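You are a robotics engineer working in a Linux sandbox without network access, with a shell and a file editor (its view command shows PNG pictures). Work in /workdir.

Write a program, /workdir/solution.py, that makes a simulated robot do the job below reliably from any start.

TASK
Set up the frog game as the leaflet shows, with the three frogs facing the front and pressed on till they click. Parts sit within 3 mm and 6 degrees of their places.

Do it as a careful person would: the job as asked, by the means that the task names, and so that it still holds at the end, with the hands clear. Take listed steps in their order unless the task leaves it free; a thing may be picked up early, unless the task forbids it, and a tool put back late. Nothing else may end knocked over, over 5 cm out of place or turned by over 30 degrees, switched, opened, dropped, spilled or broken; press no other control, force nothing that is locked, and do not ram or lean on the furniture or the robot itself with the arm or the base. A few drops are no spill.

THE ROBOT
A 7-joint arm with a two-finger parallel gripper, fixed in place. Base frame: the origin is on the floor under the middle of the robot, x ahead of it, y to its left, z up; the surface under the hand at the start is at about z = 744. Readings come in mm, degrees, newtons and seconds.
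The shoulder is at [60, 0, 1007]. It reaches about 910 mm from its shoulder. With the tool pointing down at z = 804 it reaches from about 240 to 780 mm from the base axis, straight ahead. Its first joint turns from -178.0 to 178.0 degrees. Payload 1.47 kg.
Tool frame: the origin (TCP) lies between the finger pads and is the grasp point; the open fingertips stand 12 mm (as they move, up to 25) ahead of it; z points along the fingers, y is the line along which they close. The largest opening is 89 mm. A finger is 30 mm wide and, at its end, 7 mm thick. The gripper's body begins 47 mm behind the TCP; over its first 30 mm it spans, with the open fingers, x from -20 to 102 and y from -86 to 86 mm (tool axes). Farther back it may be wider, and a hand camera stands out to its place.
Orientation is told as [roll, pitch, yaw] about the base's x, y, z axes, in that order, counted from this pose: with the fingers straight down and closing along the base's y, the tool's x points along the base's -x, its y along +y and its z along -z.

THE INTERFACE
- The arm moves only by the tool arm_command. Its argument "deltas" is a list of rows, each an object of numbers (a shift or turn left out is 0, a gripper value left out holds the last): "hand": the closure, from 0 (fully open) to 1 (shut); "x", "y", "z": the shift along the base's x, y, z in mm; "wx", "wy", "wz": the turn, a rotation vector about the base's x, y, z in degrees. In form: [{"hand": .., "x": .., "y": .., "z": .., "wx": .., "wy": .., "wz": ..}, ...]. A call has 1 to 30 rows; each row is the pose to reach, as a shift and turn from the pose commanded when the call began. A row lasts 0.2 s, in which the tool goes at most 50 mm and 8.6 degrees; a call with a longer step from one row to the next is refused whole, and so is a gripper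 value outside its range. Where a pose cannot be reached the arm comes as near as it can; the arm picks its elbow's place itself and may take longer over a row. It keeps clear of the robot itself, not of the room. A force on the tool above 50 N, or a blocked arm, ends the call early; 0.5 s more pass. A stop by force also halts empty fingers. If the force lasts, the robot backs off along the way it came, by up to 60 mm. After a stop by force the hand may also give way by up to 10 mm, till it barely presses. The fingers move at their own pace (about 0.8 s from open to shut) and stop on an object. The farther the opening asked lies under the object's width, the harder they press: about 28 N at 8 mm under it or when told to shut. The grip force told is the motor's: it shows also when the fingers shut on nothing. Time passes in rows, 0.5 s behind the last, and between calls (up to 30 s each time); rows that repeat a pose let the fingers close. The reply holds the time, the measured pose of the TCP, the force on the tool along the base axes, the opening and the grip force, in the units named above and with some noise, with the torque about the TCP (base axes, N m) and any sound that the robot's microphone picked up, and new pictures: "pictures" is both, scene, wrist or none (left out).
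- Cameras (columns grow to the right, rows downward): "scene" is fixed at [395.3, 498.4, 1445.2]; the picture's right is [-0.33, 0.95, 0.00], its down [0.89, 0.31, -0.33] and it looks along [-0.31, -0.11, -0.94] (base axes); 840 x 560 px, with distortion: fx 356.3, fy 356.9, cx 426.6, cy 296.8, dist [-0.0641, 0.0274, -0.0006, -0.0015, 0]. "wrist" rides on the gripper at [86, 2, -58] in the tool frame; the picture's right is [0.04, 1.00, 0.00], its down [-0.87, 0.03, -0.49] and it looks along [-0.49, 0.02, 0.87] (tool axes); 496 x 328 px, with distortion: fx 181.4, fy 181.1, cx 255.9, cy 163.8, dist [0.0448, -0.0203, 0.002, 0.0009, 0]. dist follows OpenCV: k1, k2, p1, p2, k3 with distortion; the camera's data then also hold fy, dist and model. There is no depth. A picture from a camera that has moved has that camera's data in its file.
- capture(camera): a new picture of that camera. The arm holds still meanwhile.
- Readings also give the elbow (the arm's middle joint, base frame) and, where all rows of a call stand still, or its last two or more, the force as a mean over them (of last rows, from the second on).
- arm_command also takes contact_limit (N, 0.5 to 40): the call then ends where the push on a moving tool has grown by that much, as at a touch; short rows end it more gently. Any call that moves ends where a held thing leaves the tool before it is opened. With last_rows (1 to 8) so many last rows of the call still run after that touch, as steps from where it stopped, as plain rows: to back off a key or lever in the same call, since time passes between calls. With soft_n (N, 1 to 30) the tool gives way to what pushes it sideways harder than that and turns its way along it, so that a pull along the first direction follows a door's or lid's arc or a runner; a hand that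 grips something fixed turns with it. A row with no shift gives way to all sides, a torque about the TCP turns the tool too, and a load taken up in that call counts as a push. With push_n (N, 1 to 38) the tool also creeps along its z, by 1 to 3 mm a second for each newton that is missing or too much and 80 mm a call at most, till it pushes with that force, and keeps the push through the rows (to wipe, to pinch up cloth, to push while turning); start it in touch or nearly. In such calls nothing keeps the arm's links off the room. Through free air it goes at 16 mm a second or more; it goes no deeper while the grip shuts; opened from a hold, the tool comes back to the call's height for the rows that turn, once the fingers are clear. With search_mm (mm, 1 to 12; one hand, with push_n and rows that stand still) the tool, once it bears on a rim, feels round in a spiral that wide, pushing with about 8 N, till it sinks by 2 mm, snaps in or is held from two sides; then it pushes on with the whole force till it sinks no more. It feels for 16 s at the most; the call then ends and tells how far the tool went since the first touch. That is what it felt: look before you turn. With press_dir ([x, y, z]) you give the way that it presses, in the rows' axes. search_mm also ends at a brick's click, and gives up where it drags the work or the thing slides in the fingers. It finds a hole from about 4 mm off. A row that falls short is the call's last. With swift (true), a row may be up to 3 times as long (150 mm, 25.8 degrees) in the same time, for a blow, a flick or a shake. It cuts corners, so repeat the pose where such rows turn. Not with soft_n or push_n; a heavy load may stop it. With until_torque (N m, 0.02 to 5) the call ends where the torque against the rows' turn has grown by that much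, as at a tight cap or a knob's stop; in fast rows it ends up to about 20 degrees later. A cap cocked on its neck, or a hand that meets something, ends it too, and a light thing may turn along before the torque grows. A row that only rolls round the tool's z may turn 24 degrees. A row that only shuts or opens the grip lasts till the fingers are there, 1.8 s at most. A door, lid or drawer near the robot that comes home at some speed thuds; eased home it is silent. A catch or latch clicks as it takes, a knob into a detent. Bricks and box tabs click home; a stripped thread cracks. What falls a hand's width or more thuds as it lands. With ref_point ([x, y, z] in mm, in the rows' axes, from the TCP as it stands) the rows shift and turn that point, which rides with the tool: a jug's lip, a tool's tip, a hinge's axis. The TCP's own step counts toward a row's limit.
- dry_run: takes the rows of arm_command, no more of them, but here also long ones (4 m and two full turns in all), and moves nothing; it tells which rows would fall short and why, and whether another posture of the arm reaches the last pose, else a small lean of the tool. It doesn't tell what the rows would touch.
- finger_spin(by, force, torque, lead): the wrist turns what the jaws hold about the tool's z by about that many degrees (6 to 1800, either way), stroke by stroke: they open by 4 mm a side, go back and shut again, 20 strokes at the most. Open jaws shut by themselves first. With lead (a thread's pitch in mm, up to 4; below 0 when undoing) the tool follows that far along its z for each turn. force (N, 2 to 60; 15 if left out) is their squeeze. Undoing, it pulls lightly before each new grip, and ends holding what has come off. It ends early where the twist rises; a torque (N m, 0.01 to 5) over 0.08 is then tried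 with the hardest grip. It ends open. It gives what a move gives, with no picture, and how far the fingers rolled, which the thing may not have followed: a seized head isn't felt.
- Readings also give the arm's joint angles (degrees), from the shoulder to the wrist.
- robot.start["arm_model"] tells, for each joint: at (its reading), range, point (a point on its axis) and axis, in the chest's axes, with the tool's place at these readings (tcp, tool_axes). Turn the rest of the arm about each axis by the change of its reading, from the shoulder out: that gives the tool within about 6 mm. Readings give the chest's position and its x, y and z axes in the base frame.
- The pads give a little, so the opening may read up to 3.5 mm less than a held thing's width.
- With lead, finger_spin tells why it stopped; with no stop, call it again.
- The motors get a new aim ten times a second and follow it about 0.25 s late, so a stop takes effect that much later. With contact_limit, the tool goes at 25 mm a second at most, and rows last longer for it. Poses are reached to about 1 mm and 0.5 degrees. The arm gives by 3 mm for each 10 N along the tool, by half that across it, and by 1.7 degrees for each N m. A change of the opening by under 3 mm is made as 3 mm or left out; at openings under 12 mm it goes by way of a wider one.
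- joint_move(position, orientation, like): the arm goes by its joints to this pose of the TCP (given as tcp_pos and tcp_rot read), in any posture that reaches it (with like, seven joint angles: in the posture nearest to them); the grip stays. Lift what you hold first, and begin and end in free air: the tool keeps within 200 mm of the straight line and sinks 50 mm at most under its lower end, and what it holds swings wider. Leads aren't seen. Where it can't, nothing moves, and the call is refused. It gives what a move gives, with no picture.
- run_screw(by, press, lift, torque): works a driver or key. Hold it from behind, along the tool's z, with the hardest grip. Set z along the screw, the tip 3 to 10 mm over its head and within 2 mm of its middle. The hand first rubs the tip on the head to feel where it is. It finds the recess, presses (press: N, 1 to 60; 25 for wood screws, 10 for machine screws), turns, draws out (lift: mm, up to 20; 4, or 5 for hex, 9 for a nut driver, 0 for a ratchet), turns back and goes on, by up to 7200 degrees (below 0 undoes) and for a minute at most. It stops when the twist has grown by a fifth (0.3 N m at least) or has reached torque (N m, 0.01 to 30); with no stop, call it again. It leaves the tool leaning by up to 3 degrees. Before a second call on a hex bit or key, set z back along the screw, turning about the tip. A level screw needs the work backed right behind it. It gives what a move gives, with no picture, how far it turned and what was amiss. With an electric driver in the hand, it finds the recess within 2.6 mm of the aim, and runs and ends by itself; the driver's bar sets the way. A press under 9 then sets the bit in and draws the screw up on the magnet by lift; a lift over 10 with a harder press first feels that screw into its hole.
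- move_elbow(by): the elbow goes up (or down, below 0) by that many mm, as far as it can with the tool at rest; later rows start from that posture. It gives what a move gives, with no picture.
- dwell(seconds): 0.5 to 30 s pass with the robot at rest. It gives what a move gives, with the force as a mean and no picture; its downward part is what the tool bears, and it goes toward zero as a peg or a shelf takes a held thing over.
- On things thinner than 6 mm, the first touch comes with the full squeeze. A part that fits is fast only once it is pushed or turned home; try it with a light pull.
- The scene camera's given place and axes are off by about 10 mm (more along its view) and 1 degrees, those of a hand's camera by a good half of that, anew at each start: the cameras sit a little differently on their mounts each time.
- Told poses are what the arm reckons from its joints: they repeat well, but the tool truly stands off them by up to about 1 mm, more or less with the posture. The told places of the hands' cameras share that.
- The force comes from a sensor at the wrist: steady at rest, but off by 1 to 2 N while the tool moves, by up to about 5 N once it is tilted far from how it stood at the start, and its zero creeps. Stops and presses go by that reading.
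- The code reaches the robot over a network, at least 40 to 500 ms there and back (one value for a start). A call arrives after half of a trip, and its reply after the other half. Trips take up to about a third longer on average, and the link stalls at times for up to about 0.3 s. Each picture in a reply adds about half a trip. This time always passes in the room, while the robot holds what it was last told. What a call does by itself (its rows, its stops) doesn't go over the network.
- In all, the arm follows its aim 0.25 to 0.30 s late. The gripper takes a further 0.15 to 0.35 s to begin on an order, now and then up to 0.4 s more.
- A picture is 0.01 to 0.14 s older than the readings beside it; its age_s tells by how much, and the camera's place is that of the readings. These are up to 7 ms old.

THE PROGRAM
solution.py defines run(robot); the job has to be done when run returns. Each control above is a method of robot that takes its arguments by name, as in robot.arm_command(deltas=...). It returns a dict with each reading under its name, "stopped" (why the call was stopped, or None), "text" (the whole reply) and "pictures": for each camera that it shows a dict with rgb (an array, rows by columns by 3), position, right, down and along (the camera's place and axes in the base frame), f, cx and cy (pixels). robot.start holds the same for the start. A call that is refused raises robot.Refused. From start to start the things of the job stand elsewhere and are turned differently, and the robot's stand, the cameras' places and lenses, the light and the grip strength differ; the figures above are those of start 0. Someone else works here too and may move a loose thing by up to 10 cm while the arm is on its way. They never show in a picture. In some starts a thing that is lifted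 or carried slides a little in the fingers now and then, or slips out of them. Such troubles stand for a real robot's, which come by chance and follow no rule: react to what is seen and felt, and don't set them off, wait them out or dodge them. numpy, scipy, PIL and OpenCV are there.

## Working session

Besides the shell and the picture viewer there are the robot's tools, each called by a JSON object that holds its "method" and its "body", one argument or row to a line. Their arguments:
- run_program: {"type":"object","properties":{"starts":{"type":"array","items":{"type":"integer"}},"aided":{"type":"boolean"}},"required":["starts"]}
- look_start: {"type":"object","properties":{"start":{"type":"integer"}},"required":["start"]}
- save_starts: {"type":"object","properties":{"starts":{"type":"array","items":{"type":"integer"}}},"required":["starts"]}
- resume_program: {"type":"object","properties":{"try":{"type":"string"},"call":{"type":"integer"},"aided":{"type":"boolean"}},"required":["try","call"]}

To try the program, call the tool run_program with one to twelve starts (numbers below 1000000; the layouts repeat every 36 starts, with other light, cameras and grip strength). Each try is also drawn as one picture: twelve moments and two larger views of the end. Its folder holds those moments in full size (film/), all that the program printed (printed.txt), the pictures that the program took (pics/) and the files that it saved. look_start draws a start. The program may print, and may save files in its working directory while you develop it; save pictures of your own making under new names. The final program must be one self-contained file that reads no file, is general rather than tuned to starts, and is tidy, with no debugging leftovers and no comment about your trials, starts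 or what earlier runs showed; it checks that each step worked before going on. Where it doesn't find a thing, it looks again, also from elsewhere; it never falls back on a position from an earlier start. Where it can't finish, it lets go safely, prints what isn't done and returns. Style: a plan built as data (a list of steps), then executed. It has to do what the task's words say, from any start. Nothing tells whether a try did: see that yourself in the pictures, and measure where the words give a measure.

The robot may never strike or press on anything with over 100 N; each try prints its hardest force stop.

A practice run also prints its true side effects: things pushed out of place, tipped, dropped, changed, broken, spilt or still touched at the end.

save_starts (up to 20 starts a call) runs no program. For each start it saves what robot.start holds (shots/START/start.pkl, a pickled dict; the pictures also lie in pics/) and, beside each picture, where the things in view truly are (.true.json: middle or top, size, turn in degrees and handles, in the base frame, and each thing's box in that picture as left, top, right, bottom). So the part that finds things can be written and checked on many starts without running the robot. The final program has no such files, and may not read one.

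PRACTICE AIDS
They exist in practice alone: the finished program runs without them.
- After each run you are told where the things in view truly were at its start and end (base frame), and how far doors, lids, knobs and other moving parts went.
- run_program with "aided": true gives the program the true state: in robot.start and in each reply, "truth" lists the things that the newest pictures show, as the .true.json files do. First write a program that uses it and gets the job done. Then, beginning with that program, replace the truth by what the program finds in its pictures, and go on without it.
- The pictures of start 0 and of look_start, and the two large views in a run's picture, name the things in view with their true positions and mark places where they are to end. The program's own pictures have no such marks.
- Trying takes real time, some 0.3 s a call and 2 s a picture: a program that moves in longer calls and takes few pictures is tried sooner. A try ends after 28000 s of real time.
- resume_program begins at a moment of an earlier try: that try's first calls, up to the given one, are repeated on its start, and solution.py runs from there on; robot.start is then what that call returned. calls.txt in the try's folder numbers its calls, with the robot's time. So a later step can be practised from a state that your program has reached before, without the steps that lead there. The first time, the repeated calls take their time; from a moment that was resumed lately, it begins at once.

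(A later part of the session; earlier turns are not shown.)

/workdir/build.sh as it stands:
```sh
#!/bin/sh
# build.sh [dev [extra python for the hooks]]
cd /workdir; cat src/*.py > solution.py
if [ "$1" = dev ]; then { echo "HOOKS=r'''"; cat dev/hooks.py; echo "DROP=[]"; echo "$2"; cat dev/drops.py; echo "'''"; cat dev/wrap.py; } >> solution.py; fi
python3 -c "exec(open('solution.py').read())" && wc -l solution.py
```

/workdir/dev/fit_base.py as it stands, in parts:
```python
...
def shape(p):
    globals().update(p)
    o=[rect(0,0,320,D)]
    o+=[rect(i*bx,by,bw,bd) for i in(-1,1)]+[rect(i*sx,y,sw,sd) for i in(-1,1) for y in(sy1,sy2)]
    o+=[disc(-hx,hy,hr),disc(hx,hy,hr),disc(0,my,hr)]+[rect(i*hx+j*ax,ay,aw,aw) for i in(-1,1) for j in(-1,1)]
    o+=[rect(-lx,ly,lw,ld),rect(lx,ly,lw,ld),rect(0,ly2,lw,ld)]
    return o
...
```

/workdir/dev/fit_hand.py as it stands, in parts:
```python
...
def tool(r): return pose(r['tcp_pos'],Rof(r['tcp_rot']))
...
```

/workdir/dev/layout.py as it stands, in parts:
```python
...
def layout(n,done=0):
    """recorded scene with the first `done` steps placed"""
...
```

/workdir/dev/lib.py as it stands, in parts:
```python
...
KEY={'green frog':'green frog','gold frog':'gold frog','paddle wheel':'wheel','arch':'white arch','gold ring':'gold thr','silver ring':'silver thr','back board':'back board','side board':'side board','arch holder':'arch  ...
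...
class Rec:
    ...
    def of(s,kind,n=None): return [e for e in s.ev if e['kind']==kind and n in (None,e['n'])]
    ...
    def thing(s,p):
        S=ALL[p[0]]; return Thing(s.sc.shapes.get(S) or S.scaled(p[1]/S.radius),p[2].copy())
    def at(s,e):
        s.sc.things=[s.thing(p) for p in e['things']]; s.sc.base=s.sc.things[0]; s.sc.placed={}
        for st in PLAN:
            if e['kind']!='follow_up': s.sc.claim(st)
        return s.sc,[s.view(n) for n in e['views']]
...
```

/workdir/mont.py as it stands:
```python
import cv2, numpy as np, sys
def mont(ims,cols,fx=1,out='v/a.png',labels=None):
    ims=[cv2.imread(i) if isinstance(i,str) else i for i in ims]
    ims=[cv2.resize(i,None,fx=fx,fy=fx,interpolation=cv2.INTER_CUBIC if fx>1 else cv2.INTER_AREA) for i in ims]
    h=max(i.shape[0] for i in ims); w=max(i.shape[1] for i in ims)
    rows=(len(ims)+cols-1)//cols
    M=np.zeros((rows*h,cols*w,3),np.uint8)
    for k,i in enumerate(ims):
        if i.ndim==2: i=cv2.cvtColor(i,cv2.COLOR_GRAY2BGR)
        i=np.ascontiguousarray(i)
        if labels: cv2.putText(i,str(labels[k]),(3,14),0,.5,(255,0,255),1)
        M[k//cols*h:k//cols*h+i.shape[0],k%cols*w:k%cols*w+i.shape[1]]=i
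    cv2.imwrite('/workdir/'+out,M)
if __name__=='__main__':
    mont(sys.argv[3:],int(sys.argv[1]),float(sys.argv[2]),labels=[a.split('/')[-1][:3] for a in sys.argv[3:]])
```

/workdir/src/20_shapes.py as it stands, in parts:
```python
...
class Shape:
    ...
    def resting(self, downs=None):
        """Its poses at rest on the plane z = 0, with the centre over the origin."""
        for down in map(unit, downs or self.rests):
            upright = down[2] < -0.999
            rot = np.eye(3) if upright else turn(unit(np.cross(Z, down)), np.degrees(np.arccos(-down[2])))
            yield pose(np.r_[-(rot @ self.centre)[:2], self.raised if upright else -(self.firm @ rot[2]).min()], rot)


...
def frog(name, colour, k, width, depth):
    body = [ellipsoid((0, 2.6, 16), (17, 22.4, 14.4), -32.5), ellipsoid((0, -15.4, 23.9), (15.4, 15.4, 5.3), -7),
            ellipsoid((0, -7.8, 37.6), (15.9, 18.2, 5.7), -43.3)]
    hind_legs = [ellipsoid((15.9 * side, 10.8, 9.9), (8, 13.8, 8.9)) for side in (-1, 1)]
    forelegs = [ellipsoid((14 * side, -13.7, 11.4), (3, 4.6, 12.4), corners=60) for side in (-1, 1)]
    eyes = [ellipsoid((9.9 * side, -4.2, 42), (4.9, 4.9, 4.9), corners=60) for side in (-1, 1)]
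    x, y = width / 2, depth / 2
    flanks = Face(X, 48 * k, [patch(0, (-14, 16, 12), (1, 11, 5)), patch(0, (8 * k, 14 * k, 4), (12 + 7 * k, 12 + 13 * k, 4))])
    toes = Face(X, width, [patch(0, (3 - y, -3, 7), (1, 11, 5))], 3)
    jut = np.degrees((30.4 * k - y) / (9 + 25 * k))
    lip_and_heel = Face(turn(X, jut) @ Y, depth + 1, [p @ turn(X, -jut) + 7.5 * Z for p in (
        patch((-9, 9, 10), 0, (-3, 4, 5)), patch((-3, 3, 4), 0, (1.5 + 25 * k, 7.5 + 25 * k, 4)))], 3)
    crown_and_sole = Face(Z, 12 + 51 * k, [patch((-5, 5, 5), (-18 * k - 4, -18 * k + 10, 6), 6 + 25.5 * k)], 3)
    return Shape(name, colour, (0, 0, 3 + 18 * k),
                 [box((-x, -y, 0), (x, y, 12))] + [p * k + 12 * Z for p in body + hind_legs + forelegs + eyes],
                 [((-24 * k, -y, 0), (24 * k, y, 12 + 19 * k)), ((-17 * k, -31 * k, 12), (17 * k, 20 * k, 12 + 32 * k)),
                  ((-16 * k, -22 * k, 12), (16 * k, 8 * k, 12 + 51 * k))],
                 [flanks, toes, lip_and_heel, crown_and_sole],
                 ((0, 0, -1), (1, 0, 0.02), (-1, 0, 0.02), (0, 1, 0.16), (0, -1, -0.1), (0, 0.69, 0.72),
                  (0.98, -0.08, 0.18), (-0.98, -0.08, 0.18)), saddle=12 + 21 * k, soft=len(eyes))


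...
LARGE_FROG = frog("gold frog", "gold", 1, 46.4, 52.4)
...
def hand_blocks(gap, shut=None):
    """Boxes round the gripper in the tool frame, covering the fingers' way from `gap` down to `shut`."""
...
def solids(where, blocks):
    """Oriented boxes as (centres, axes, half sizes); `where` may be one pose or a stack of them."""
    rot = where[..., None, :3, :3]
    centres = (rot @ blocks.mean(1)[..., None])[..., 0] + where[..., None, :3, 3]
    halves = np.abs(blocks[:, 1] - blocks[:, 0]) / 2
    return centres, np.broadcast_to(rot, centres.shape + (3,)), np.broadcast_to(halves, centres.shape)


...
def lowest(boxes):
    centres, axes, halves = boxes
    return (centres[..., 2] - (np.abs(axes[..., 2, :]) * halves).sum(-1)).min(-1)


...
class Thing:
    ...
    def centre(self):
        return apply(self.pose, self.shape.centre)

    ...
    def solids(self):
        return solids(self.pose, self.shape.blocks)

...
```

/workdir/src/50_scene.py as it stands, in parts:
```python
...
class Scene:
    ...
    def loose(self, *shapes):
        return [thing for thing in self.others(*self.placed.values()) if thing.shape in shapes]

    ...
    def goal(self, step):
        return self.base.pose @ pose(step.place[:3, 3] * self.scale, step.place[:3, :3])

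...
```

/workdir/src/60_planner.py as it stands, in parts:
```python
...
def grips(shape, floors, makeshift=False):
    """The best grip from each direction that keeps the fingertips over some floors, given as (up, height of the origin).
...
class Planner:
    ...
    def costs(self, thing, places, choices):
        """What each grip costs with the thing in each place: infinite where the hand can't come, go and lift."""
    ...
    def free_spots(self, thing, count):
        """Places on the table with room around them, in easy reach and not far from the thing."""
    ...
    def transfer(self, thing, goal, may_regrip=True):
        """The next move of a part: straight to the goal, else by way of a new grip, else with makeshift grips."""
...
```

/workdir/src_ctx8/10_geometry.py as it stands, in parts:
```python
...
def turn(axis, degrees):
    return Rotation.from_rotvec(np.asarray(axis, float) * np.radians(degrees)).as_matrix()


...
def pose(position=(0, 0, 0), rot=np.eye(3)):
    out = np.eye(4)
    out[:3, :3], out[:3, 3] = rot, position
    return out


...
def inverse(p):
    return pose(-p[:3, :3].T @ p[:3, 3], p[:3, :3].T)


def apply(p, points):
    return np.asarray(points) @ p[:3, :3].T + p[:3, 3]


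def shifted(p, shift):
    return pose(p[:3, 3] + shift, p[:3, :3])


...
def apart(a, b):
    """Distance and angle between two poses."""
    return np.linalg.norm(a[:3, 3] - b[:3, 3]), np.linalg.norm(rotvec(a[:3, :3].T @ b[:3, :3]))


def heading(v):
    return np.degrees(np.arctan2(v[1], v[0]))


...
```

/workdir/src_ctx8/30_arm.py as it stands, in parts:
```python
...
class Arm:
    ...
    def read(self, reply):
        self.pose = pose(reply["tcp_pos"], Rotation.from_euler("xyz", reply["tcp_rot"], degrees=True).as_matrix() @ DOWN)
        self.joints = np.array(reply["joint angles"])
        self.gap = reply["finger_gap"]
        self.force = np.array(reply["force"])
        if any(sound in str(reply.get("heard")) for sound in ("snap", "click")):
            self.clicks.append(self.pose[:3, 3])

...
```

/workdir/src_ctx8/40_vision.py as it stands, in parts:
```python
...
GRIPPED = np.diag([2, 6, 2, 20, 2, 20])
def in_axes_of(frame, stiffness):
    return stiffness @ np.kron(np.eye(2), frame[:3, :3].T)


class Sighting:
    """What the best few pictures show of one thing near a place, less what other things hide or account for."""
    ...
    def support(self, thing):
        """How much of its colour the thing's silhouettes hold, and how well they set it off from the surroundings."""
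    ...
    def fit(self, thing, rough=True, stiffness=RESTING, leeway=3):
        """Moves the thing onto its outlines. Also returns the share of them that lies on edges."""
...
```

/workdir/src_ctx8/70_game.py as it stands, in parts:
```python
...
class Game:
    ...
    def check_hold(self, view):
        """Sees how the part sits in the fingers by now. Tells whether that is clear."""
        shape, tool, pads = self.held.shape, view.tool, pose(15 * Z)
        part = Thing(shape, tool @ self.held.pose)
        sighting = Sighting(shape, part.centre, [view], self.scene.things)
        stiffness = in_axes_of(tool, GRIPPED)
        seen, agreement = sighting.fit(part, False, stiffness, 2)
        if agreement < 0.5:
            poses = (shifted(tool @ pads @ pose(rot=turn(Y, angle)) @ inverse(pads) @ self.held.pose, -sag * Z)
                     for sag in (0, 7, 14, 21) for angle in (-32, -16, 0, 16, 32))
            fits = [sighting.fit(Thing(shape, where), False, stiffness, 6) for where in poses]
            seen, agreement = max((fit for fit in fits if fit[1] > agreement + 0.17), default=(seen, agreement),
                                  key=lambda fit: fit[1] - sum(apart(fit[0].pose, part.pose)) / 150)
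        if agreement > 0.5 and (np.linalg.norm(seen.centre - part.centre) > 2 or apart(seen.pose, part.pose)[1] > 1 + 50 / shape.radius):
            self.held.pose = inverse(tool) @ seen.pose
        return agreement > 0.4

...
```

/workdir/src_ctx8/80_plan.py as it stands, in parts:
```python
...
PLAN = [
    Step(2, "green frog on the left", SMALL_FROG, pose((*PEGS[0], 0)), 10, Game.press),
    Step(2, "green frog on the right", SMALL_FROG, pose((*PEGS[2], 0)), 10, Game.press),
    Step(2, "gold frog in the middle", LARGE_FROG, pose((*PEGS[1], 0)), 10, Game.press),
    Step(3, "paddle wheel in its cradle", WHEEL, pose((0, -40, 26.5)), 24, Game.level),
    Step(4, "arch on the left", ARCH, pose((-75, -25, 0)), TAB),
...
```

```bash
cd /workdir && grep -h -A1 "let go" runs/0[23]*/dev.txt | grep -o "follow_up g[a-z]* frog.* t91/[0-9]*" | sed -E 's/follow_up (g[a-z]*) frog.* t91\/([0-9]+)/\1 \2/' | sort | uniq -c | tr '\n' ';'; echo; grep "HOLD True" runs/02[4-7]*/dev.txt runs/03*/dev.txt | python3 -c "
import sys,re,numpy as np
for l in sys.stdin:
    v=np.array(re.search(r'True \[([^]]*)\]',l)[1].split(),float)
    if np.abs(v[3:]).max()>6 or np.abs(v[:3]).max()>5: print(re.sub(r' +',' ',l.strip())[5:].replace('/dev.txt:','').replace('HOLD True','')[:120])"; cat dev/t_hold.py | cut -c1-200; grep -n "is_level\|wheel tilt" runs/038_start2038/dev.txt | sed -E 's/  +/ /g'| cut -c1-150
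```

```text
      2 gold 91;     26 gold 92;      8 gold 99;     25 green 90;      8 green 91;     20 green 92;
024_start144[44]  [ 0.7 -0. -5.6 -0.1 0. 0. ] <err [ 0.3 -0.5] top0.2 y0.5 t0/0>
024_start152[508]  [ 0.7 -0.1 -10.1 0. -0.6 -0.1] <err [-0.2 -0.1] top1.9 y-0.1 t1/1>
026_start158[153]  [-0.5 6.3 -6.7 16.8 -0. -0. ] <err [-3.2 -2.4] top-7.1 y0.4 t17/10>
026_start163[186]  [ 0.1 -0.8 -6.7 -0.2 0. 0. ] <err [ 0.4 -0.7] top0.5 y0.3 t0/0>
026_start170[60]  [ -0.1 -7.5 -16.5 -31.6 -0. -0. ] <err [-3.8 -0.4] top-7.5 y3.2 t32/5>
026_start170[191]  [ -0.2 -8.3 -10.4 -17.6 -0. 0. ] <err [-3.7 -2.8] top-5.2 y0.1 t18/2>
034_start1010[209]  [-0.1 -1.1 -5.3 0.1 -0. -0. ] <err [-0.7 -0.3] top-0.5 y0.4 t0/1>
034_start1010[249]  [ 2.1 -0.2 -6.2 0. 0. -0. ] <err [ 1.5 -3.1] top-9.1 y0.3 t0/5>
034_start1056[965]  [ 0.4 -0.1 -6.4 -0. 0. -0. ] <err [-0.3 -0.4] top0.3 y-0.2 t0/0>
034_start1080[60]  [ 0.3 -5.3 2.6 -31.5 0. -0. ] <err [-0.6 -0.2] top13.4 y2.7 t31/8>
034_start1114[1038]  [-1.8 0. -5.1 0. 0.6 -0. ] <err [-1.1 -1.4] top-1.3 y0.0 t0/0>
038_start2025[280]  [ 0.1 0.2 1.1 15.8 0. 0. ] <err [-3.3 -4.3] top-7.0 y-0.4 t16/0>
038_start2032[84]  [-3.3 -0.6 0.7 0. 14.6 1.5] <err [2.4 3.4] top-5.4 y0.0 t76/81>
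038_start2037[487]  [ 0.6 0.6 -22. -0.1 0.1 0.1] <err [0.5 0.6] top2.3 y0.1 t0/1>
from dev.lib import *
def terr(thing,truth):
    P=apply(thing.pose,thing.shape.points); c=[t for t in truth if KEY[thing.shape.name] in t['name'] and 'centre' in t]
    if not c: return np.full(4,np.nan)
    t=min(c,key=lambda t:np.linalg.norm(t['centre']-thing.centre)); R=turn(Z,t['yaw']); Q=P@R; m=R@(Q.min(0)+Q.max(0))/2
    tilt=np.degrees(np.arccos(np.clip(thing.pose[2,2],-1,1)))
    return np.r_[m[:2]-t['centre'][:2],P[:,2].max()-t['foot_top_z'][1],tilt-t.get('tilt',0)]
out=[]
for d in sorted(glob.glob('runs/018_*')):
    R=Rec('018/'+d.split('start')[1])
    for e in R.of('hold'):
        sc,(v,)=R.at(e); held=R.thing(e['held']); shape=held.shape; tool=v.tool; pads=pose(15*Z)
        part=Thing(shape,tool@held.pose); S=Sighting(shape,part.centre,[v],sc.things)
        o=dict(rough=False,stiffness=in_axes_of(tool,GRIPPED))
        f2=S.fit(part,leeway=2,**o); f6=S.fit(part,leeway=6,**o); alts=[]
        if f2[1]<.65:
            alts=[S.fit(Thing(shape,shifted(tool@pads@pose(rot=turn(Y,a))@inverse(pads)@held.pose,-s*Z)),leeway=6,**o) for s in (0,7,14,21) for a in (-32,-16,0,16,32)]
        pk=lambda f:dict(q=f[1],d=apart(f[0].pose,part.pose),dc=np.linalg.norm(f[0].centre-part.centre),err=terr(f[0],v.truth),sup=S.support(f[0]))
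        out.append(dict(run=d[-3:],n=e['n'],name=shape.name,prior=terr(part,v.truth),f2=pk(f2),f6=pk(f6),alts=[pk(f) for f in alts]))
pickle.dump(out,open('dev/hold.pkl','wb'))
71:[189] refit/is_level paddle wheel [ 0.4 0.1 -0. 2.2 -0. -0.1] 0.69 <err [-0.9 0.3] top0.1 y0.6 t2/2>
197:[461] refit/is_level paddle wheel [ 0.4 0.3 0. 4.5 -0. 0.1] 0.76 <err [-1.4 -0.4] top-0.4 y1.0 t5/6>
203:[463] wheel tilt [6]
```

```bash
cd /workdir && sed -n '/^class Rec/,/^def /p' dev/lib.py | cut -c1-220 | head -30; cat > dev/t_hold2.py <<'E'
from dev.lib import *
from multiprocessing import Pool
def terr(thing,truth):
    P=apply(thing.pose,thing.shape.corners if thing.shape.holder else thing.shape.points); c=[t for t in truth if KEY[thing.shape.name] in t['name'] and 'centre' in t]
    if not c: return np.full(4,np.nan)
    t=min(c,key=lambda t:np.linalg.norm(t['centre']-thing.centre)); R=turn(Z,t['yaw']); Q=P@R; m=R@(Q.min(0)+Q.max(0))/2
    tilt=np.degrees(np.arccos(np.clip(thing.pose[2,2],-1,1))); dt=tilt-t.get('tilt',0)
    return np.r_[m[:2]-t['centre'][:2],P[:,2].max()-t['foot_top_z'][1],(dt+45)%90-45 if thing.shape.spins else dt]
def one(d):
    out=[]; name=d[5:8]+'/'+d.split('start')[1]
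    try: R=Rec(name)
    except Exception as e: return []
    import re
    doubtful={int(m[1]) for m in re.finditer(r'\[(\d+)\] +fit/check_hold 1 \[[^]]*\] ([\d.]+)',open(d+'/dev.txt').read()) if float(m[2])<.52}
    for e in R.of('hold'):
        if e['n'] not in doubtful: continue
        sc,(v,)=R.at(e); held=R.thing(e['held']); shape=held.shape; tool=v.tool; pads=pose(15*Z)
        part=Thing(shape,tool@held.pose); S=Sighting(shape,part.centre,[v],sc.things)
        o=dict(rough=False,stiffness=in_axes_of(tool,GRIPPED))
        f2=S.fit(part,leeway=2,**o)
        alts=[S.fit(Thing(shape,shifted(tool@pads@pose(rot=turn(Y,a))@inverse(pads)@held.pose,-s*Z)),leeway=6,**o) for s in (0,7,14,21) for a in (-32,-16,0,16,32)]
        pk=lambda f:dict(q=f[1],d=apart(f[0].pose,part.pose),dc=np.linalg.norm(f[0].centre-part.centre),err=terr(f[0],v.truth),sup=S.support(f[0]))
        out.append(dict(run=name,n=e['n'],name=shape.name,prior=terr(part,v.truth),f2=pk(f2),alts=[pk(f) for f in alts]))
    return out
cv2.setNumThreads(1)
D=[d for d in sorted(glob.glob('runs/0*')) if d[5:8] in ('018','020','024','026','027','034','038') and os.path.exists(d+'/rec.pkl')]
with Pool(2) as p: out=sum(p.map(one,D,1),[])
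pickle.dump(out,open('dev/hold.pkl','wb')); print(len(D),len(out),Counter(o['name'] for o in out))
E
time OMP_NUM_THREADS=1 timeout 570 python3 -m dev.t_hold2 2>&1 | tail -5
```

```text
class Rec:
    def __init__(s,name):
        s.d=rundir(name); s.F=files(s.d); R=pickle.load(open(s.d+'/rec.pkl','rb')); s.ev,s.log,s.start=R['ev'],R['log'],R['start']
        m=s.of('mount')[0]; s.mount,s.scale=m['mount'],m['scale']; e=s.of('stock')[0]; s.cache={}; s.sc=None
        s.sc=Scene(e['things'][0][2],s.scale,[s.view(n) for n in e['views']]); s.P=Planner(s.start); s.P.scene=s.sc; s.P.floor=s.sc.table
    def of(s,kind,n=None): return [e for e in s.ev if e['kind']==kind and n in (None,e['n'])]
    def view(s,n):
        if n not in s.cache:
            r=s.log[n-1][2]; v=s.cache[n]=View(dict(r['pictures']['wrist'],rgb=cv2.imread(s.F[n])[...,::-1]),r['tool'],r['gap'],s.mount); v.n=n; v.truth=r.get('truth')
            if s.sc: s.sc.study(v)
        return s.cache[n]
    def thing(s,p):
        S=ALL[p[0]]; return Thing(s.sc.shapes.get(S) or S.scaled(p[1]/S.radius),p[2].copy())
    def at(s,e):
        s.sc.things=[s.thing(p) for p in e['things']]; s.sc.base=s.sc.things[0]; s.sc.placed={}
        for st in PLAN:
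            if e['kind']!='follow_up': s.sc.claim(st)
        return s.sc,[s.view(n) for n in e['views']]
def check_route(P,t,tr):
80 48 Counter({'green frog': 18, 'gold frog': 18, 'silver ring': 5, 'paddle wheel': 4, 'back board': 1, 'gold ring': 1, 'side board': 1})
real	3m18.400s
user	6m27.231s
sys	0m1.773s
```

```bash
cd /workdir && cat > dev/t_hold3.py <<'E'
import pickle,numpy as np
np.set_printoptions(precision=0,suppress=True)
O=pickle.load(open('dev/hold.pkl','rb'))
E=lambda e:'%.0f/%.0f'%(np.linalg.norm(e[:3]),e[3])
F=lambda f,o:'q%.2f s%.2f,%.2f d%.0f/%.0f e%s'%(f['q'],f['sup'][0]/max(o['f2']['sup'][0],1),f['sup'][1],f['dc'],f['d'][1],E(f['err']))
for o in O:
    f=o['f2']; c=max((a for a in o['alts'] if a['q']>f['q']+.17 and f['q']<.5),default=f,key=lambda a:a['q']-sum(a['d'])/150)
    b=min(o['alts'],key=lambda a:np.linalg.norm(a['err']*(1,1,1,.5)))
    if c is not f or np.linalg.norm(o['prior']*(1,1,1,.5))>5:
        print(o['run'][1:],o['n'],o['name'][:2]+o['name'].split()[-1][0],'q%.2f,%.2f e%s'%(f['q'],f['sup'][1],E(o['prior'])),'|',F(c,o) if c is not f else '-','|',F(b,o) if E(b['err'])!=E(c['err']) else '')
E
python3 dev/t_hold3.py
```

```text
18/108 141 grf q0.14,0.21 e11/-22 | - | q0.17 s1.05,0.30 d0/16 e10/-6
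18/111 183 gof q0.39,0.25 e6/0 | q0.76 s1.60,0.52 d5/0 e1/0 | 
20/133 735 sir q0.33,0.00 e1/0 | q0.54 s0.00,0.00 d7/16 e4/16 | q0.50 s0.00,0.00 d2/1 e2/0
20/133 737 sir q0.38,-0.04 e13/-16 | - | q0.30 s-2.28,-0.24 d4/16 e9/0
20/133 740 sir q0.42,-0.30 e13/-16 | - | q0.46 s1.09,-0.10 d3/16 e7/0
20/133 755 sir q0.26,0.00 e1/0 | q0.46 s0.00,0.00 d7/15 e4/15 | q0.25 s0.00,0.00 d3/1 e3/1
20/134 92 grf q0.15,0.47 e10/-18 | q0.61 s1.27,0.86 d4/16 e7/-2 | 
24/144 44 grf q0.28,0.08 e6/0 | q0.79 s2.05,0.59 d6/0 e1/0 | 
24/151 46 grf q0.41,0.87 e1/0 | q0.88 s0.98,0.85 d2/0 e1/0 | 
24/152 227 gof q0.39,0.86 e2/-3 | q0.56 s0.99,0.31 d7/33 e15/29 | q0.52 s0.96,0.62 d3/1 e3/-2
24/152 508 bab q0.47,0.58 e11/-1 | q1.00 s1.43,0.95 d10/1 e2/-0 | q1.00 s1.43,0.93 d12/0 e1/-0
24/155 330 gor q0.50,0.24 e3/-1 | q0.75 s1.36,0.71 d2/0 e2/-0 | 
24/177 50 grf q0.36,0.44 e6/0 | q0.80 s1.40,0.71 d5/0 e1/0 | 
26/158 50 grf q0.49,0.62 e3/0 | q0.72 s1.10,0.70 d2/0 e1/0 | 
26/158 132 gof q0.19,-0.13 e5/-1 | q0.74 s530.58,0.19 d5/0 e1/-1 | 
26/158 153 gof q0.30,-0.35 e7/-10 | q0.70 s891.08,0.31 d8/17 e8/7 | q0.51 s513.29,0.13 d4/16 e3/6
26/163 96 grf q0.36,0.46 e5/0 | q0.78 s1.37,0.72 d5/0 e2/0 | 
26/163 186 grf q0.46,0.55 e7/0 | q0.76 s1.34,0.76 d7/0 e1/0 | 
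26/170 56 grf q0.42,-0.11 e9/-7 | q0.60 s4.26,0.21 d5/32 e7/25 | q0.41 s5.67,0.53 d9/0 e1/-7
26/170 60 grf q0.36,0.15 e9/-5 | q0.59 s1.90,0.64 d19/32 e8/27 | q0.30 s1.85,0.63 d8/0 e1/-5
26/170 63 grf q0.44,0.51 e15/-31 | - | q0.44 s0.77,-0.02 d10/32 e13/1
26/170 191 gof q0.42,0.65 e2/-2 | q0.65 s1.16,0.63 d12/18 e7/16 | q0.50 s0.90,0.54 d2/1 e4/-1
27/183 169 gof q0.37,0.32 e1/0 | q0.59 s1.19,0.40 d4/2 e4/1 | 
27/196 262 gof q0.40,0.63 e2/-1 | q0.59 s0.95,0.64 d3/1 e1/-0 | 
27/196 313 gof q0.40,0.59 e1/-1 | q0.63 s1.03,0.64 d2/1 e2/-0 | 
34/1010 209 gof q0.27,0.53 e5/-1 | q0.70 s1.31,0.81 d5/0 e1/-1 | 
34/1010 249 paw q0.50,0.81 e3/-5 | q0.69 s1.07,0.71 d7/0 e10/-5 | q0.51 s1.00,0.82 d1/0 e4/-5
34/1056 965 grf q0.29,0.40 e7/0 | q0.78 s1.33,0.81 d6/0 e1/0 | 
34/1080 51 grf q0.48,-0.09 e13/0 | q0.88 s8.00,0.69 d14/0 e2/0 | 
34/1080 60 grf q0.40,0.03 e10/-8 | q0.57 s3.40,0.65 d14/16 e1/8 | 
34/1080 116 grf q0.38,-0.15 e21/-3 | - | q0.38 s-379.41,-0.22 d1/16 e18/13
34/1114 1038 sir q0.48,-0.03 e4/0 | q0.69 s1.57,0.89 d5/1 e2/0 | 
38/2025 280 gof q0.45,0.49 e1/0 | q0.65 s1.16,0.57 d6/16 e9/16 | q0.49 s1.02,0.51 d1/0 e2/0
38/2031 70 grf q0.31,0.69 e1/-1 | q0.79 s1.10,0.93 d2/0 e1/-1 | 
38/2031 262 paw q0.30,0.84 e2/0 | q0.77 s1.03,0.87 d2/1 e0/1 | 
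38/2032 84 grf q0.38,0.63 e7/10 | q0.56 s1.12,0.79 d1/15 e7/-5 | 
38/2037 487 sib q0.49,0.19 e24/-1 | q0.98 s3.41,0.69 d22/0 e2/-1 | 
```

```bash
cd /workdir && cat > dev/t_hold4.py <<'E'
import pickle,numpy as np,itertools
O=[o for o in pickle.load(open('dev/hold.pkl','rb')) if np.isfinite(o['prior']).all()]
N=lambda e:np.linalg.norm(e*(1,1,1,.5))
def old(o):
    f=o['f2']; c=max((a for a in o['alts'] if a['q']>f['q']+.17 and f['q']<.5),default=f,key=lambda a:a['q']-sum(a['d'])/150)
    return (c['err'] if c['q']>.5 and (c['dc']>2 or c['d'][1]>2.5) else o['prior']),c
def new(o,w,r,g,qmin):
    f=o['f2']; sc=lambda a:a['q']+w*a['sup'][1]-a['d'][1]/r-a['d'][0]/150
    c=max((a for a in o['alts'] if sc(a)>sc(f)+g and f['q']<.5),default=f,key=sc)
    return (c['err'] if c['q']>qmin and (c['dc']>2 or c['d'][1]>2.5) else o['prior']),c
def rep(fn):
    R=[fn(o) for o in O]; e=np.array([N(a) for a,_ in R]); ok=np.array([c['q']>.4 for _,c in R])
    return 'mean %.2f clear&bad %d unclear&good %d unclear&bad %d'%(e.mean(),(ok&(e>5.5)).sum(),(~ok&(e<=5.5)).sum(),(~ok&(e>5.5)).sum())
print('old',rep(old))
for w,r,g in itertools.product((.5,1),(50,80),(.1,.2)): print(w,r,g,rep(lambda o:new(o,w,r,g,.4)))
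for o in O:
    e,c=new(o,1,50,.15,.4)
    if N(e)>4.5 or c['q']<=.4: print(o['run'],o['n'],o['name'],'q%.2f f%.2f'%(c['q'],c['sup'][1]),e.round(),o['prior'].round())
E
python3 dev/t_hold4.py
```

```text
old mean 5.55 clear&bad 12 unclear&good 1 unclear&bad 3
0.5 50 0.1 mean 4.41 clear&bad 8 unclear&good 2 unclear&bad 4
0.5 50 0.2 mean 4.17 clear&bad 7 unclear&good 6 unclear&bad 4
0.5 80 0.1 mean 4.35 clear&bad 8 unclear&good 2 unclear&bad 4
0.5 80 0.2 mean 4.17 clear&bad 7 unclear&good 5 unclear&bad 4
1 50 0.1 mean 4.31 clear&bad 6 unclear&good 2 unclear&bad 5
1 50 0.2 mean 4.30 clear&bad 6 unclear&good 5 unclear&bad 5
1 80 0.1 mean 4.20 clear&bad 7 unclear&good 2 unclear&bad 4
1 80 0.2 mean 4.21 clear&bad 6 unclear&good 5 unclear&bad 5
018/108 141 green frog q0.14 f0.21 [  3.   4. -10. -22.] [  3.   4. -10. -22.]
020/133 735 silver ring q0.33 f0.00 [ 0.  0. -0.  0.] [ 0.  0. -0.  0.]
020/133 737 silver ring q0.38 f-0.04 [  0.   1. -13. -16.] [  0.   1. -13. -16.]
020/133 740 silver ring q0.38 f0.65 [  0.   0. -13. -16.] [  0.   0. -13. -16.]
020/133 755 silver ring q0.26 f0.00 [-1.  0. -1.  0.] [-1.  0. -1.  0.]
020/134 92 green frog q0.43 f0.72 [  0.  -0.  -6. -18.] [  2.   2.  -9. -18.]
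024/152 227 gold frog q0.39 f0.86 [ 1. -0.  2. -3.] [ 1. -0.  2. -3.]
026/158 153 gold frog q0.43 f0.37 [-2. -1. -8. -9.] [ -3.  -1.   7. -10.]
026/170 56 green frog q0.58 f0.71 [-1. -0. -5. -7.] [-1. -1.  9. -7.]
026/170 60 green frog q0.47 f0.83 [-2. -0. -5. -5.] [-2. -1.  9. -5.]
026/170 63 green frog q0.44 f0.51 [  7.  -2. -13. -31.] [  7.  -2. -13. -31.]
034/1030 174 paddle wheel q0.49 f0.77 [-0. -0. -4. -4.] [-0. -0. -4. -4.]
034/1080 60 green frog q0.49 f0.79 [-0.  0. -5. -8.] [-1.  0. 10. -8.]
034/1080 116 green frog q0.38 f-0.15 [ 11. -17.  -3.  -3.] [ 11. -17.  -3.  -3.]
038/2032 84 green frog q0.38 f0.63 [ 2.  2. -6. 10.] [ 2.  2. -6. 10.]
038/2032 286 paddle wheel q0.35 f0.80 [ 0.  1. -2. -4.] [ 0.  1. -2. -4.]
```

```bash
cd /workdir && python3 - <<'E'
from dev.ed import sub
sub('src/70_game.py',
("""        seen, agreement = sighting.fit(part, False, stiffness, 2)
        if agreement < 0.5:
""","""        fits = [sighting.fit(part, False, stiffness, 2)]
        if fits[0][1] < 0.5:
"""),
("""            fits = [sighting.fit(Thing(shape, where), False, stiffness, 6) for where in poses]
            seen, agreement = max((fit for fit in fits if fit[1] > agreement + 0.17), default=(seen, agreement),
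                                  key=lambda fit: fit[1] - sum(apart(fit[0].pose, part.pose)) / 150)
        if agreement > 0.5 and (""","""            fits += [sighting.fit(Thing(shape, where), False, stiffness, 6) for where in poses]

        def merit(fit):
            distance, angle = apart(fit[0].pose, part.pose)
            return fit[1] + sighting.support(fit[0])[1] / 2 - distance / 150 - angle / 70 + 0.15 * (fit is fits[0])

        seen, agreement = max(fits, key=merit)
        if agreement > 0.4 and ("""))
E
grep -l "t91/99" runs/0[23]*/dev.txt | tr '\n' ' '; cat > dev/t_tmp.py <<'E'
from dev.layout import *
sc,P=layout(9,2); S=sc.shapes[LARGE_FROG]
for i in (2,7):
    r=list(S.resting())[i]; print('rest',r[2])
    for mk in (0,1):
        G=grips(S,[(r[2,:3],r[2,3]),(Z,0)],bool(mk))
        print(mk,sorted({('xyz'[np.abs(g.pose[:3,1]).argmax()],round(np.degrees(np.arccos(-(r@g.pose)[2,2]))),round(np.degrees(np.arccos(-g.pose[2,2]))),str(g.pose[:3,3].round()),round(float(g.cost),1)) for g in G if g.gap-g.width>10})[:5])
    t=sc.loose(S)[0]; G=grips(S,[(r[2,:3],r[2,3]),(Z,0)]); pl=[pose(s,turn(Z,y))@r for s in P.free_spots(t,3) for y in range(0,360,30)]
    if G: print(P.costs(t,pl,G).min(0).round(1), [round(float(lowest(solids((r@g.pose)[None],hand_blocks(g.gap,g.width-2)))[0]),1) for g in G],[round(float(lowest(solids((g.pose)[None],hand_blocks(g.gap,g.width-2)))[0]),1) for g in G])
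E
python3 -m dev.t_tmp | cut -c1-330
```

```text
runs/024_start179/dev.txt runs/034_start1021/dev.txt runs/034_start1051/dev.txt runs/034_start1117/dev.txt runs/038_start2025/dev.txt rest [ 1.    0.   -0.02 24.02]
0 [('y', 31, 60, '[11. -3. 30.]', 4.8), ('y', 46, 45, '[ 9. -3. 32.]', 4.7), ('y', 61, 31, '[ 4. -3. 33.]', 4.7)]
1 [('y', 31, 60, '[ 8. -3. 31.]', 4.9), ('y', 31, 60, '[11. -3. 30.]', 4.8), ('y', 31, 60, '[12. -3. 31.]', 4.9), ('y', 46, 45, '[ 6. -3. 32.]', 4.8), ('y', 46, 45, '[ 9. -3. 32.]', 4.7)]
[inf inf 2.3 2.3 inf inf 1.5 1.5 1.1 1.1 1.  1. ] [-58.6, -58.6, 3.8, 3.8, -26.6, -26.6, 7.4, 7.4, 6.3, 6.3, 8.7, 8.7] [2.3, 2.8, 2.3, 2.8, 2.5, 2.9, -27.6, -27.6, 2.4, 2.8, -56.0, -56.0]
rest [ 0.98  0.08 -0.18 26.74]
0 [('y', 41, 60, '[11. -3. 30.]', 4.8), ('y', 56, 45, '[ 9. -3. 32.]', 4.7), ('y', 71, 31, '[ 6. -3. 34.]', 4.8)]
1 [('y', 41, 60, '[11. -3. 30.]', 4.8), ('y', 41, 60, '[12. -3. 31.]', 4.9), ('y', 56, 45, '[ 9. -3. 32.]', 4.7), ('y', 56, 45, '[14. -3. 32.]', 4.9), ('y', 71, 31, '[ 6. -3. 34.]', 4.8)]
[inf inf inf inf inf inf 1.9 1.9 inf inf 1.3 1.3] [-74.5, -74.5, -4.5, -4.5, -48.7, -48.7, 3.4, 3.6, -18.0, -18.0, 4.5, 4.7] [3.0, 3.5, 3.0, 3.5, 2.5, 2.9, -27.6, -27.6, 2.4, 2.8, -56.0, -56.0]
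```

```bash
cd /workdir; sed -n '/def check_hold/,/return agreement/p' src/70_game.py; python3 - <<'E'
import re,glob,collections
c=collections.Counter()
for f in glob.glob('runs/0[23]*/dev.txt'):
    L=open(f).read().split('\n'); h=None; ax=None
    for l in L:
        m=re.search(r'pick cost.*axis (\w)',l); ax=m[1] if m else ax
        m=re.search(r'check_hold.* t\d+/(\d+)',l); h=int(m[1]) if m else h
        m=re.search(r'follow_up gold frog.* t91/(\d+)',l)
        if m and h and h>80: c[(h,ax,int(m[1])>95)]+=1; h=None
print(sorted(c.items()))
E
```

```text
    def check_hold(self, view):
        """Sees how the part sits in the fingers by now. Tells whether that is clear."""
        shape, tool, pads = self.held.shape, view.tool, pose(15 * Z)
        part = Thing(shape, tool @ self.held.pose)
        sighting = Sighting(shape, part.centre, [view], self.scene.things)
        stiffness = in_axes_of(tool, GRIPPED)
        fits = [sighting.fit(part, False, stiffness, 2)]
        if fits[0][1] < 0.5:
            poses = (shifted(tool @ pads @ pose(rot=turn(Y, angle)) @ inverse(pads) @ self.held.pose, -sag * Z)
                     for sag in (0, 7, 14, 21) for angle in (-32, -16, 0, 16, 32))
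            fits += [sighting.fit(Thing(shape, where), False, stiffness, 6) for where in poses]

        def merit(fit):
            distance, angle = apart(fit[0].pose, part.pose)
            return fit[1] + sighting.support(fit[0])[1] / 2 - distance / 150 - angle / 70 + 0.15 * (fit is fits[0])

        seen, agreement = max(fits, key=merit)
        if agreement > 0.4 and (np.linalg.norm(seen.centre - part.centre) > 2 or apart(seen.pose, part.pose)[1] > 1 + 50 / shape.radius):
            self.held.pose = inverse(tool) @ seen.pose
        return agreement > 0.4
[((87, 'y', True), 1), ((88, 'z', False), 1), ((88, 'z', True), 2), ((89, 'y', True), 1), ((89, 'z', False), 3), ((89, 'z', True), 1), ((90, 'y', True), 1), ((90, 'z', False), 5), ((90, 'z', True), 2), ((91, 'y', False), 4), ((91, 'z', False), 8), ((92, 'y', False), 4), ((92, 'z', False), 3), ((93, 'z', False), 1)]
```

```bash
cd /workdir && python3 - <<'E'
from dev.ed import sub
sub('src/20_shapes.py',
("(1, 0, 0.02), (-1, 0, 0.02)","(1, 0, k / 30), (-1, 0, k / 30)"),
("(0.98, -0.08, 0.18), (-0.98, -0.08, 0.18)","(0.98, -0.08, 0.16), (-0.98, -0.08, 0.16)"))
E
cp /tmp/t_all.txt /tmp/t_all0.txt; N=3 OMP_NUM_THREADS=1 timeout 575 python3 -m dev.t_all > /tmp/t_all.txt 2>&1; wc -l /tmp/t_all.txt; grep -c "inf\|NO\|Error" /tmp/t_all.txt; python3 - <<'E'
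import re
f=lambda p:[[len(re.findall(r'>',s)) for s in l.split('|')[1:4]] for l in open(p)]
a,b=f('/tmp/t_all0.txt'),f('/tmp/t_all.txt'); print([(i,x,y) for i,(x,y) in enumerate(zip(a,b)) if x!=y])
E
```

```text
36 /tmp/t_all.txt
0
[(13, [1, 3, 3], [1, 3, 4]), (16, [1, 2, 3], [1, 2, 4])]
```

```bash
cd /workdir && grep "^13 \|^16 " /tmp/t_all.txt | cut -d'|' -f4; cat > dev/t_tmp.py <<'E'
from dev.layout import *
for n in (13,16):
    sc,P=layout(n,2); S=sc.shapes[LARGE_FROG]; t=sc.loose(S)[0]
    for _ in range(3):
        tr=P.transfer(t,sc.goal(PLAN[2])); print(n,t.pose[2,:3],t.centre.round(),round(heading(t.pose[:,1])),'->',tr.destination[2,:3],apply(tr.destination,S.centre).round(),round(heading(tr.destination[:,1])),round(tr.cost,1),tr.grip.pose[:3,3].round()); t.pose=tr.destination
E
python3 -m dev.t_tmp
```

```text
gofr 17z(13>2) 17z(2>2) 12y(62>31) 3x(0>0) (19s)
gofr 18z(16>15) 16z(2>2) 12y(62>31) 3x(0>0) (19s)
13 [ 0.98  0.08 -0.2 ] [575. 279. 773.] -67 -> [ 1.    0.   -0.03] [726. 174. 773.] 30 17.4 [ 14. -14.  30.]
13 [ 1.    0.   -0.03] [726. 174. 773.] 30 -> [ 1.    0.   -0.03] [686. -46. 773.] 120 16.9 [  9. -14.  30.]
13 [ 1.    0.   -0.03] [686. -46. 773.] 120 -> [0. 0. 1.] [686. -46. 771.] 30 12.1 [ 6. -3. 33.]
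16 [ 0.97  0.07 -0.21] [666. 200. 771.] -157 -> [ 1.    0.   -0.03] [ 670. -145.  772.] 180 18.0 [ 15. -12.  30.]
16 [ 1.    0.   -0.03] [ 670. -145.  772.] 180 -> [ 1.    0.   -0.03] [ 670. -145.  772.] 150 16.3 [  9. -14.  30.]
16 [ 1.    0.   -0.03] [ 670. -145.  772.] 150 -> [0. 0. 1.] [ 670. -145.  769.] 0 11.7 [ 6. -3. 33.]
```

```bash
cd /workdir && python3 - <<'E'
from dev.ed import sub
sub('src/20_shapes.py',("(1, 0, k / 30), (-1, 0, k / 30)","(1, 0, 0.02), (-1, 0, 0.02)"))
E
NODRAG=1 I="(6,7,7,7)" OMP_NUM_THREADS=1 python3 -m dev.t_rests 6 2 | cut -c1-160; ./build.sh dev "MAXT=12; MAXCALLS=1400"
```

```text
16 gold frog [-1.   0.1 -0.2] yaw193: 17z(10>1) 12y(61>31) 3x(0>0) (13s)
18 gold frog [ 1.   0.1 -0.2] yaw123: 18z(27>30) 12y(31>60) 3x(0>0) (14s)
34 gold frog [ 1.   0.1 -0.2] yaw132: 17z(10>1) 12y(61>31) 3x(0>0) (14s)
23 gold frog [ 1.   0.1 -0.2] yaw134: 17z(10>1) 12y(61>31) 3x(0>0) (14s)
1952 solution.py
```

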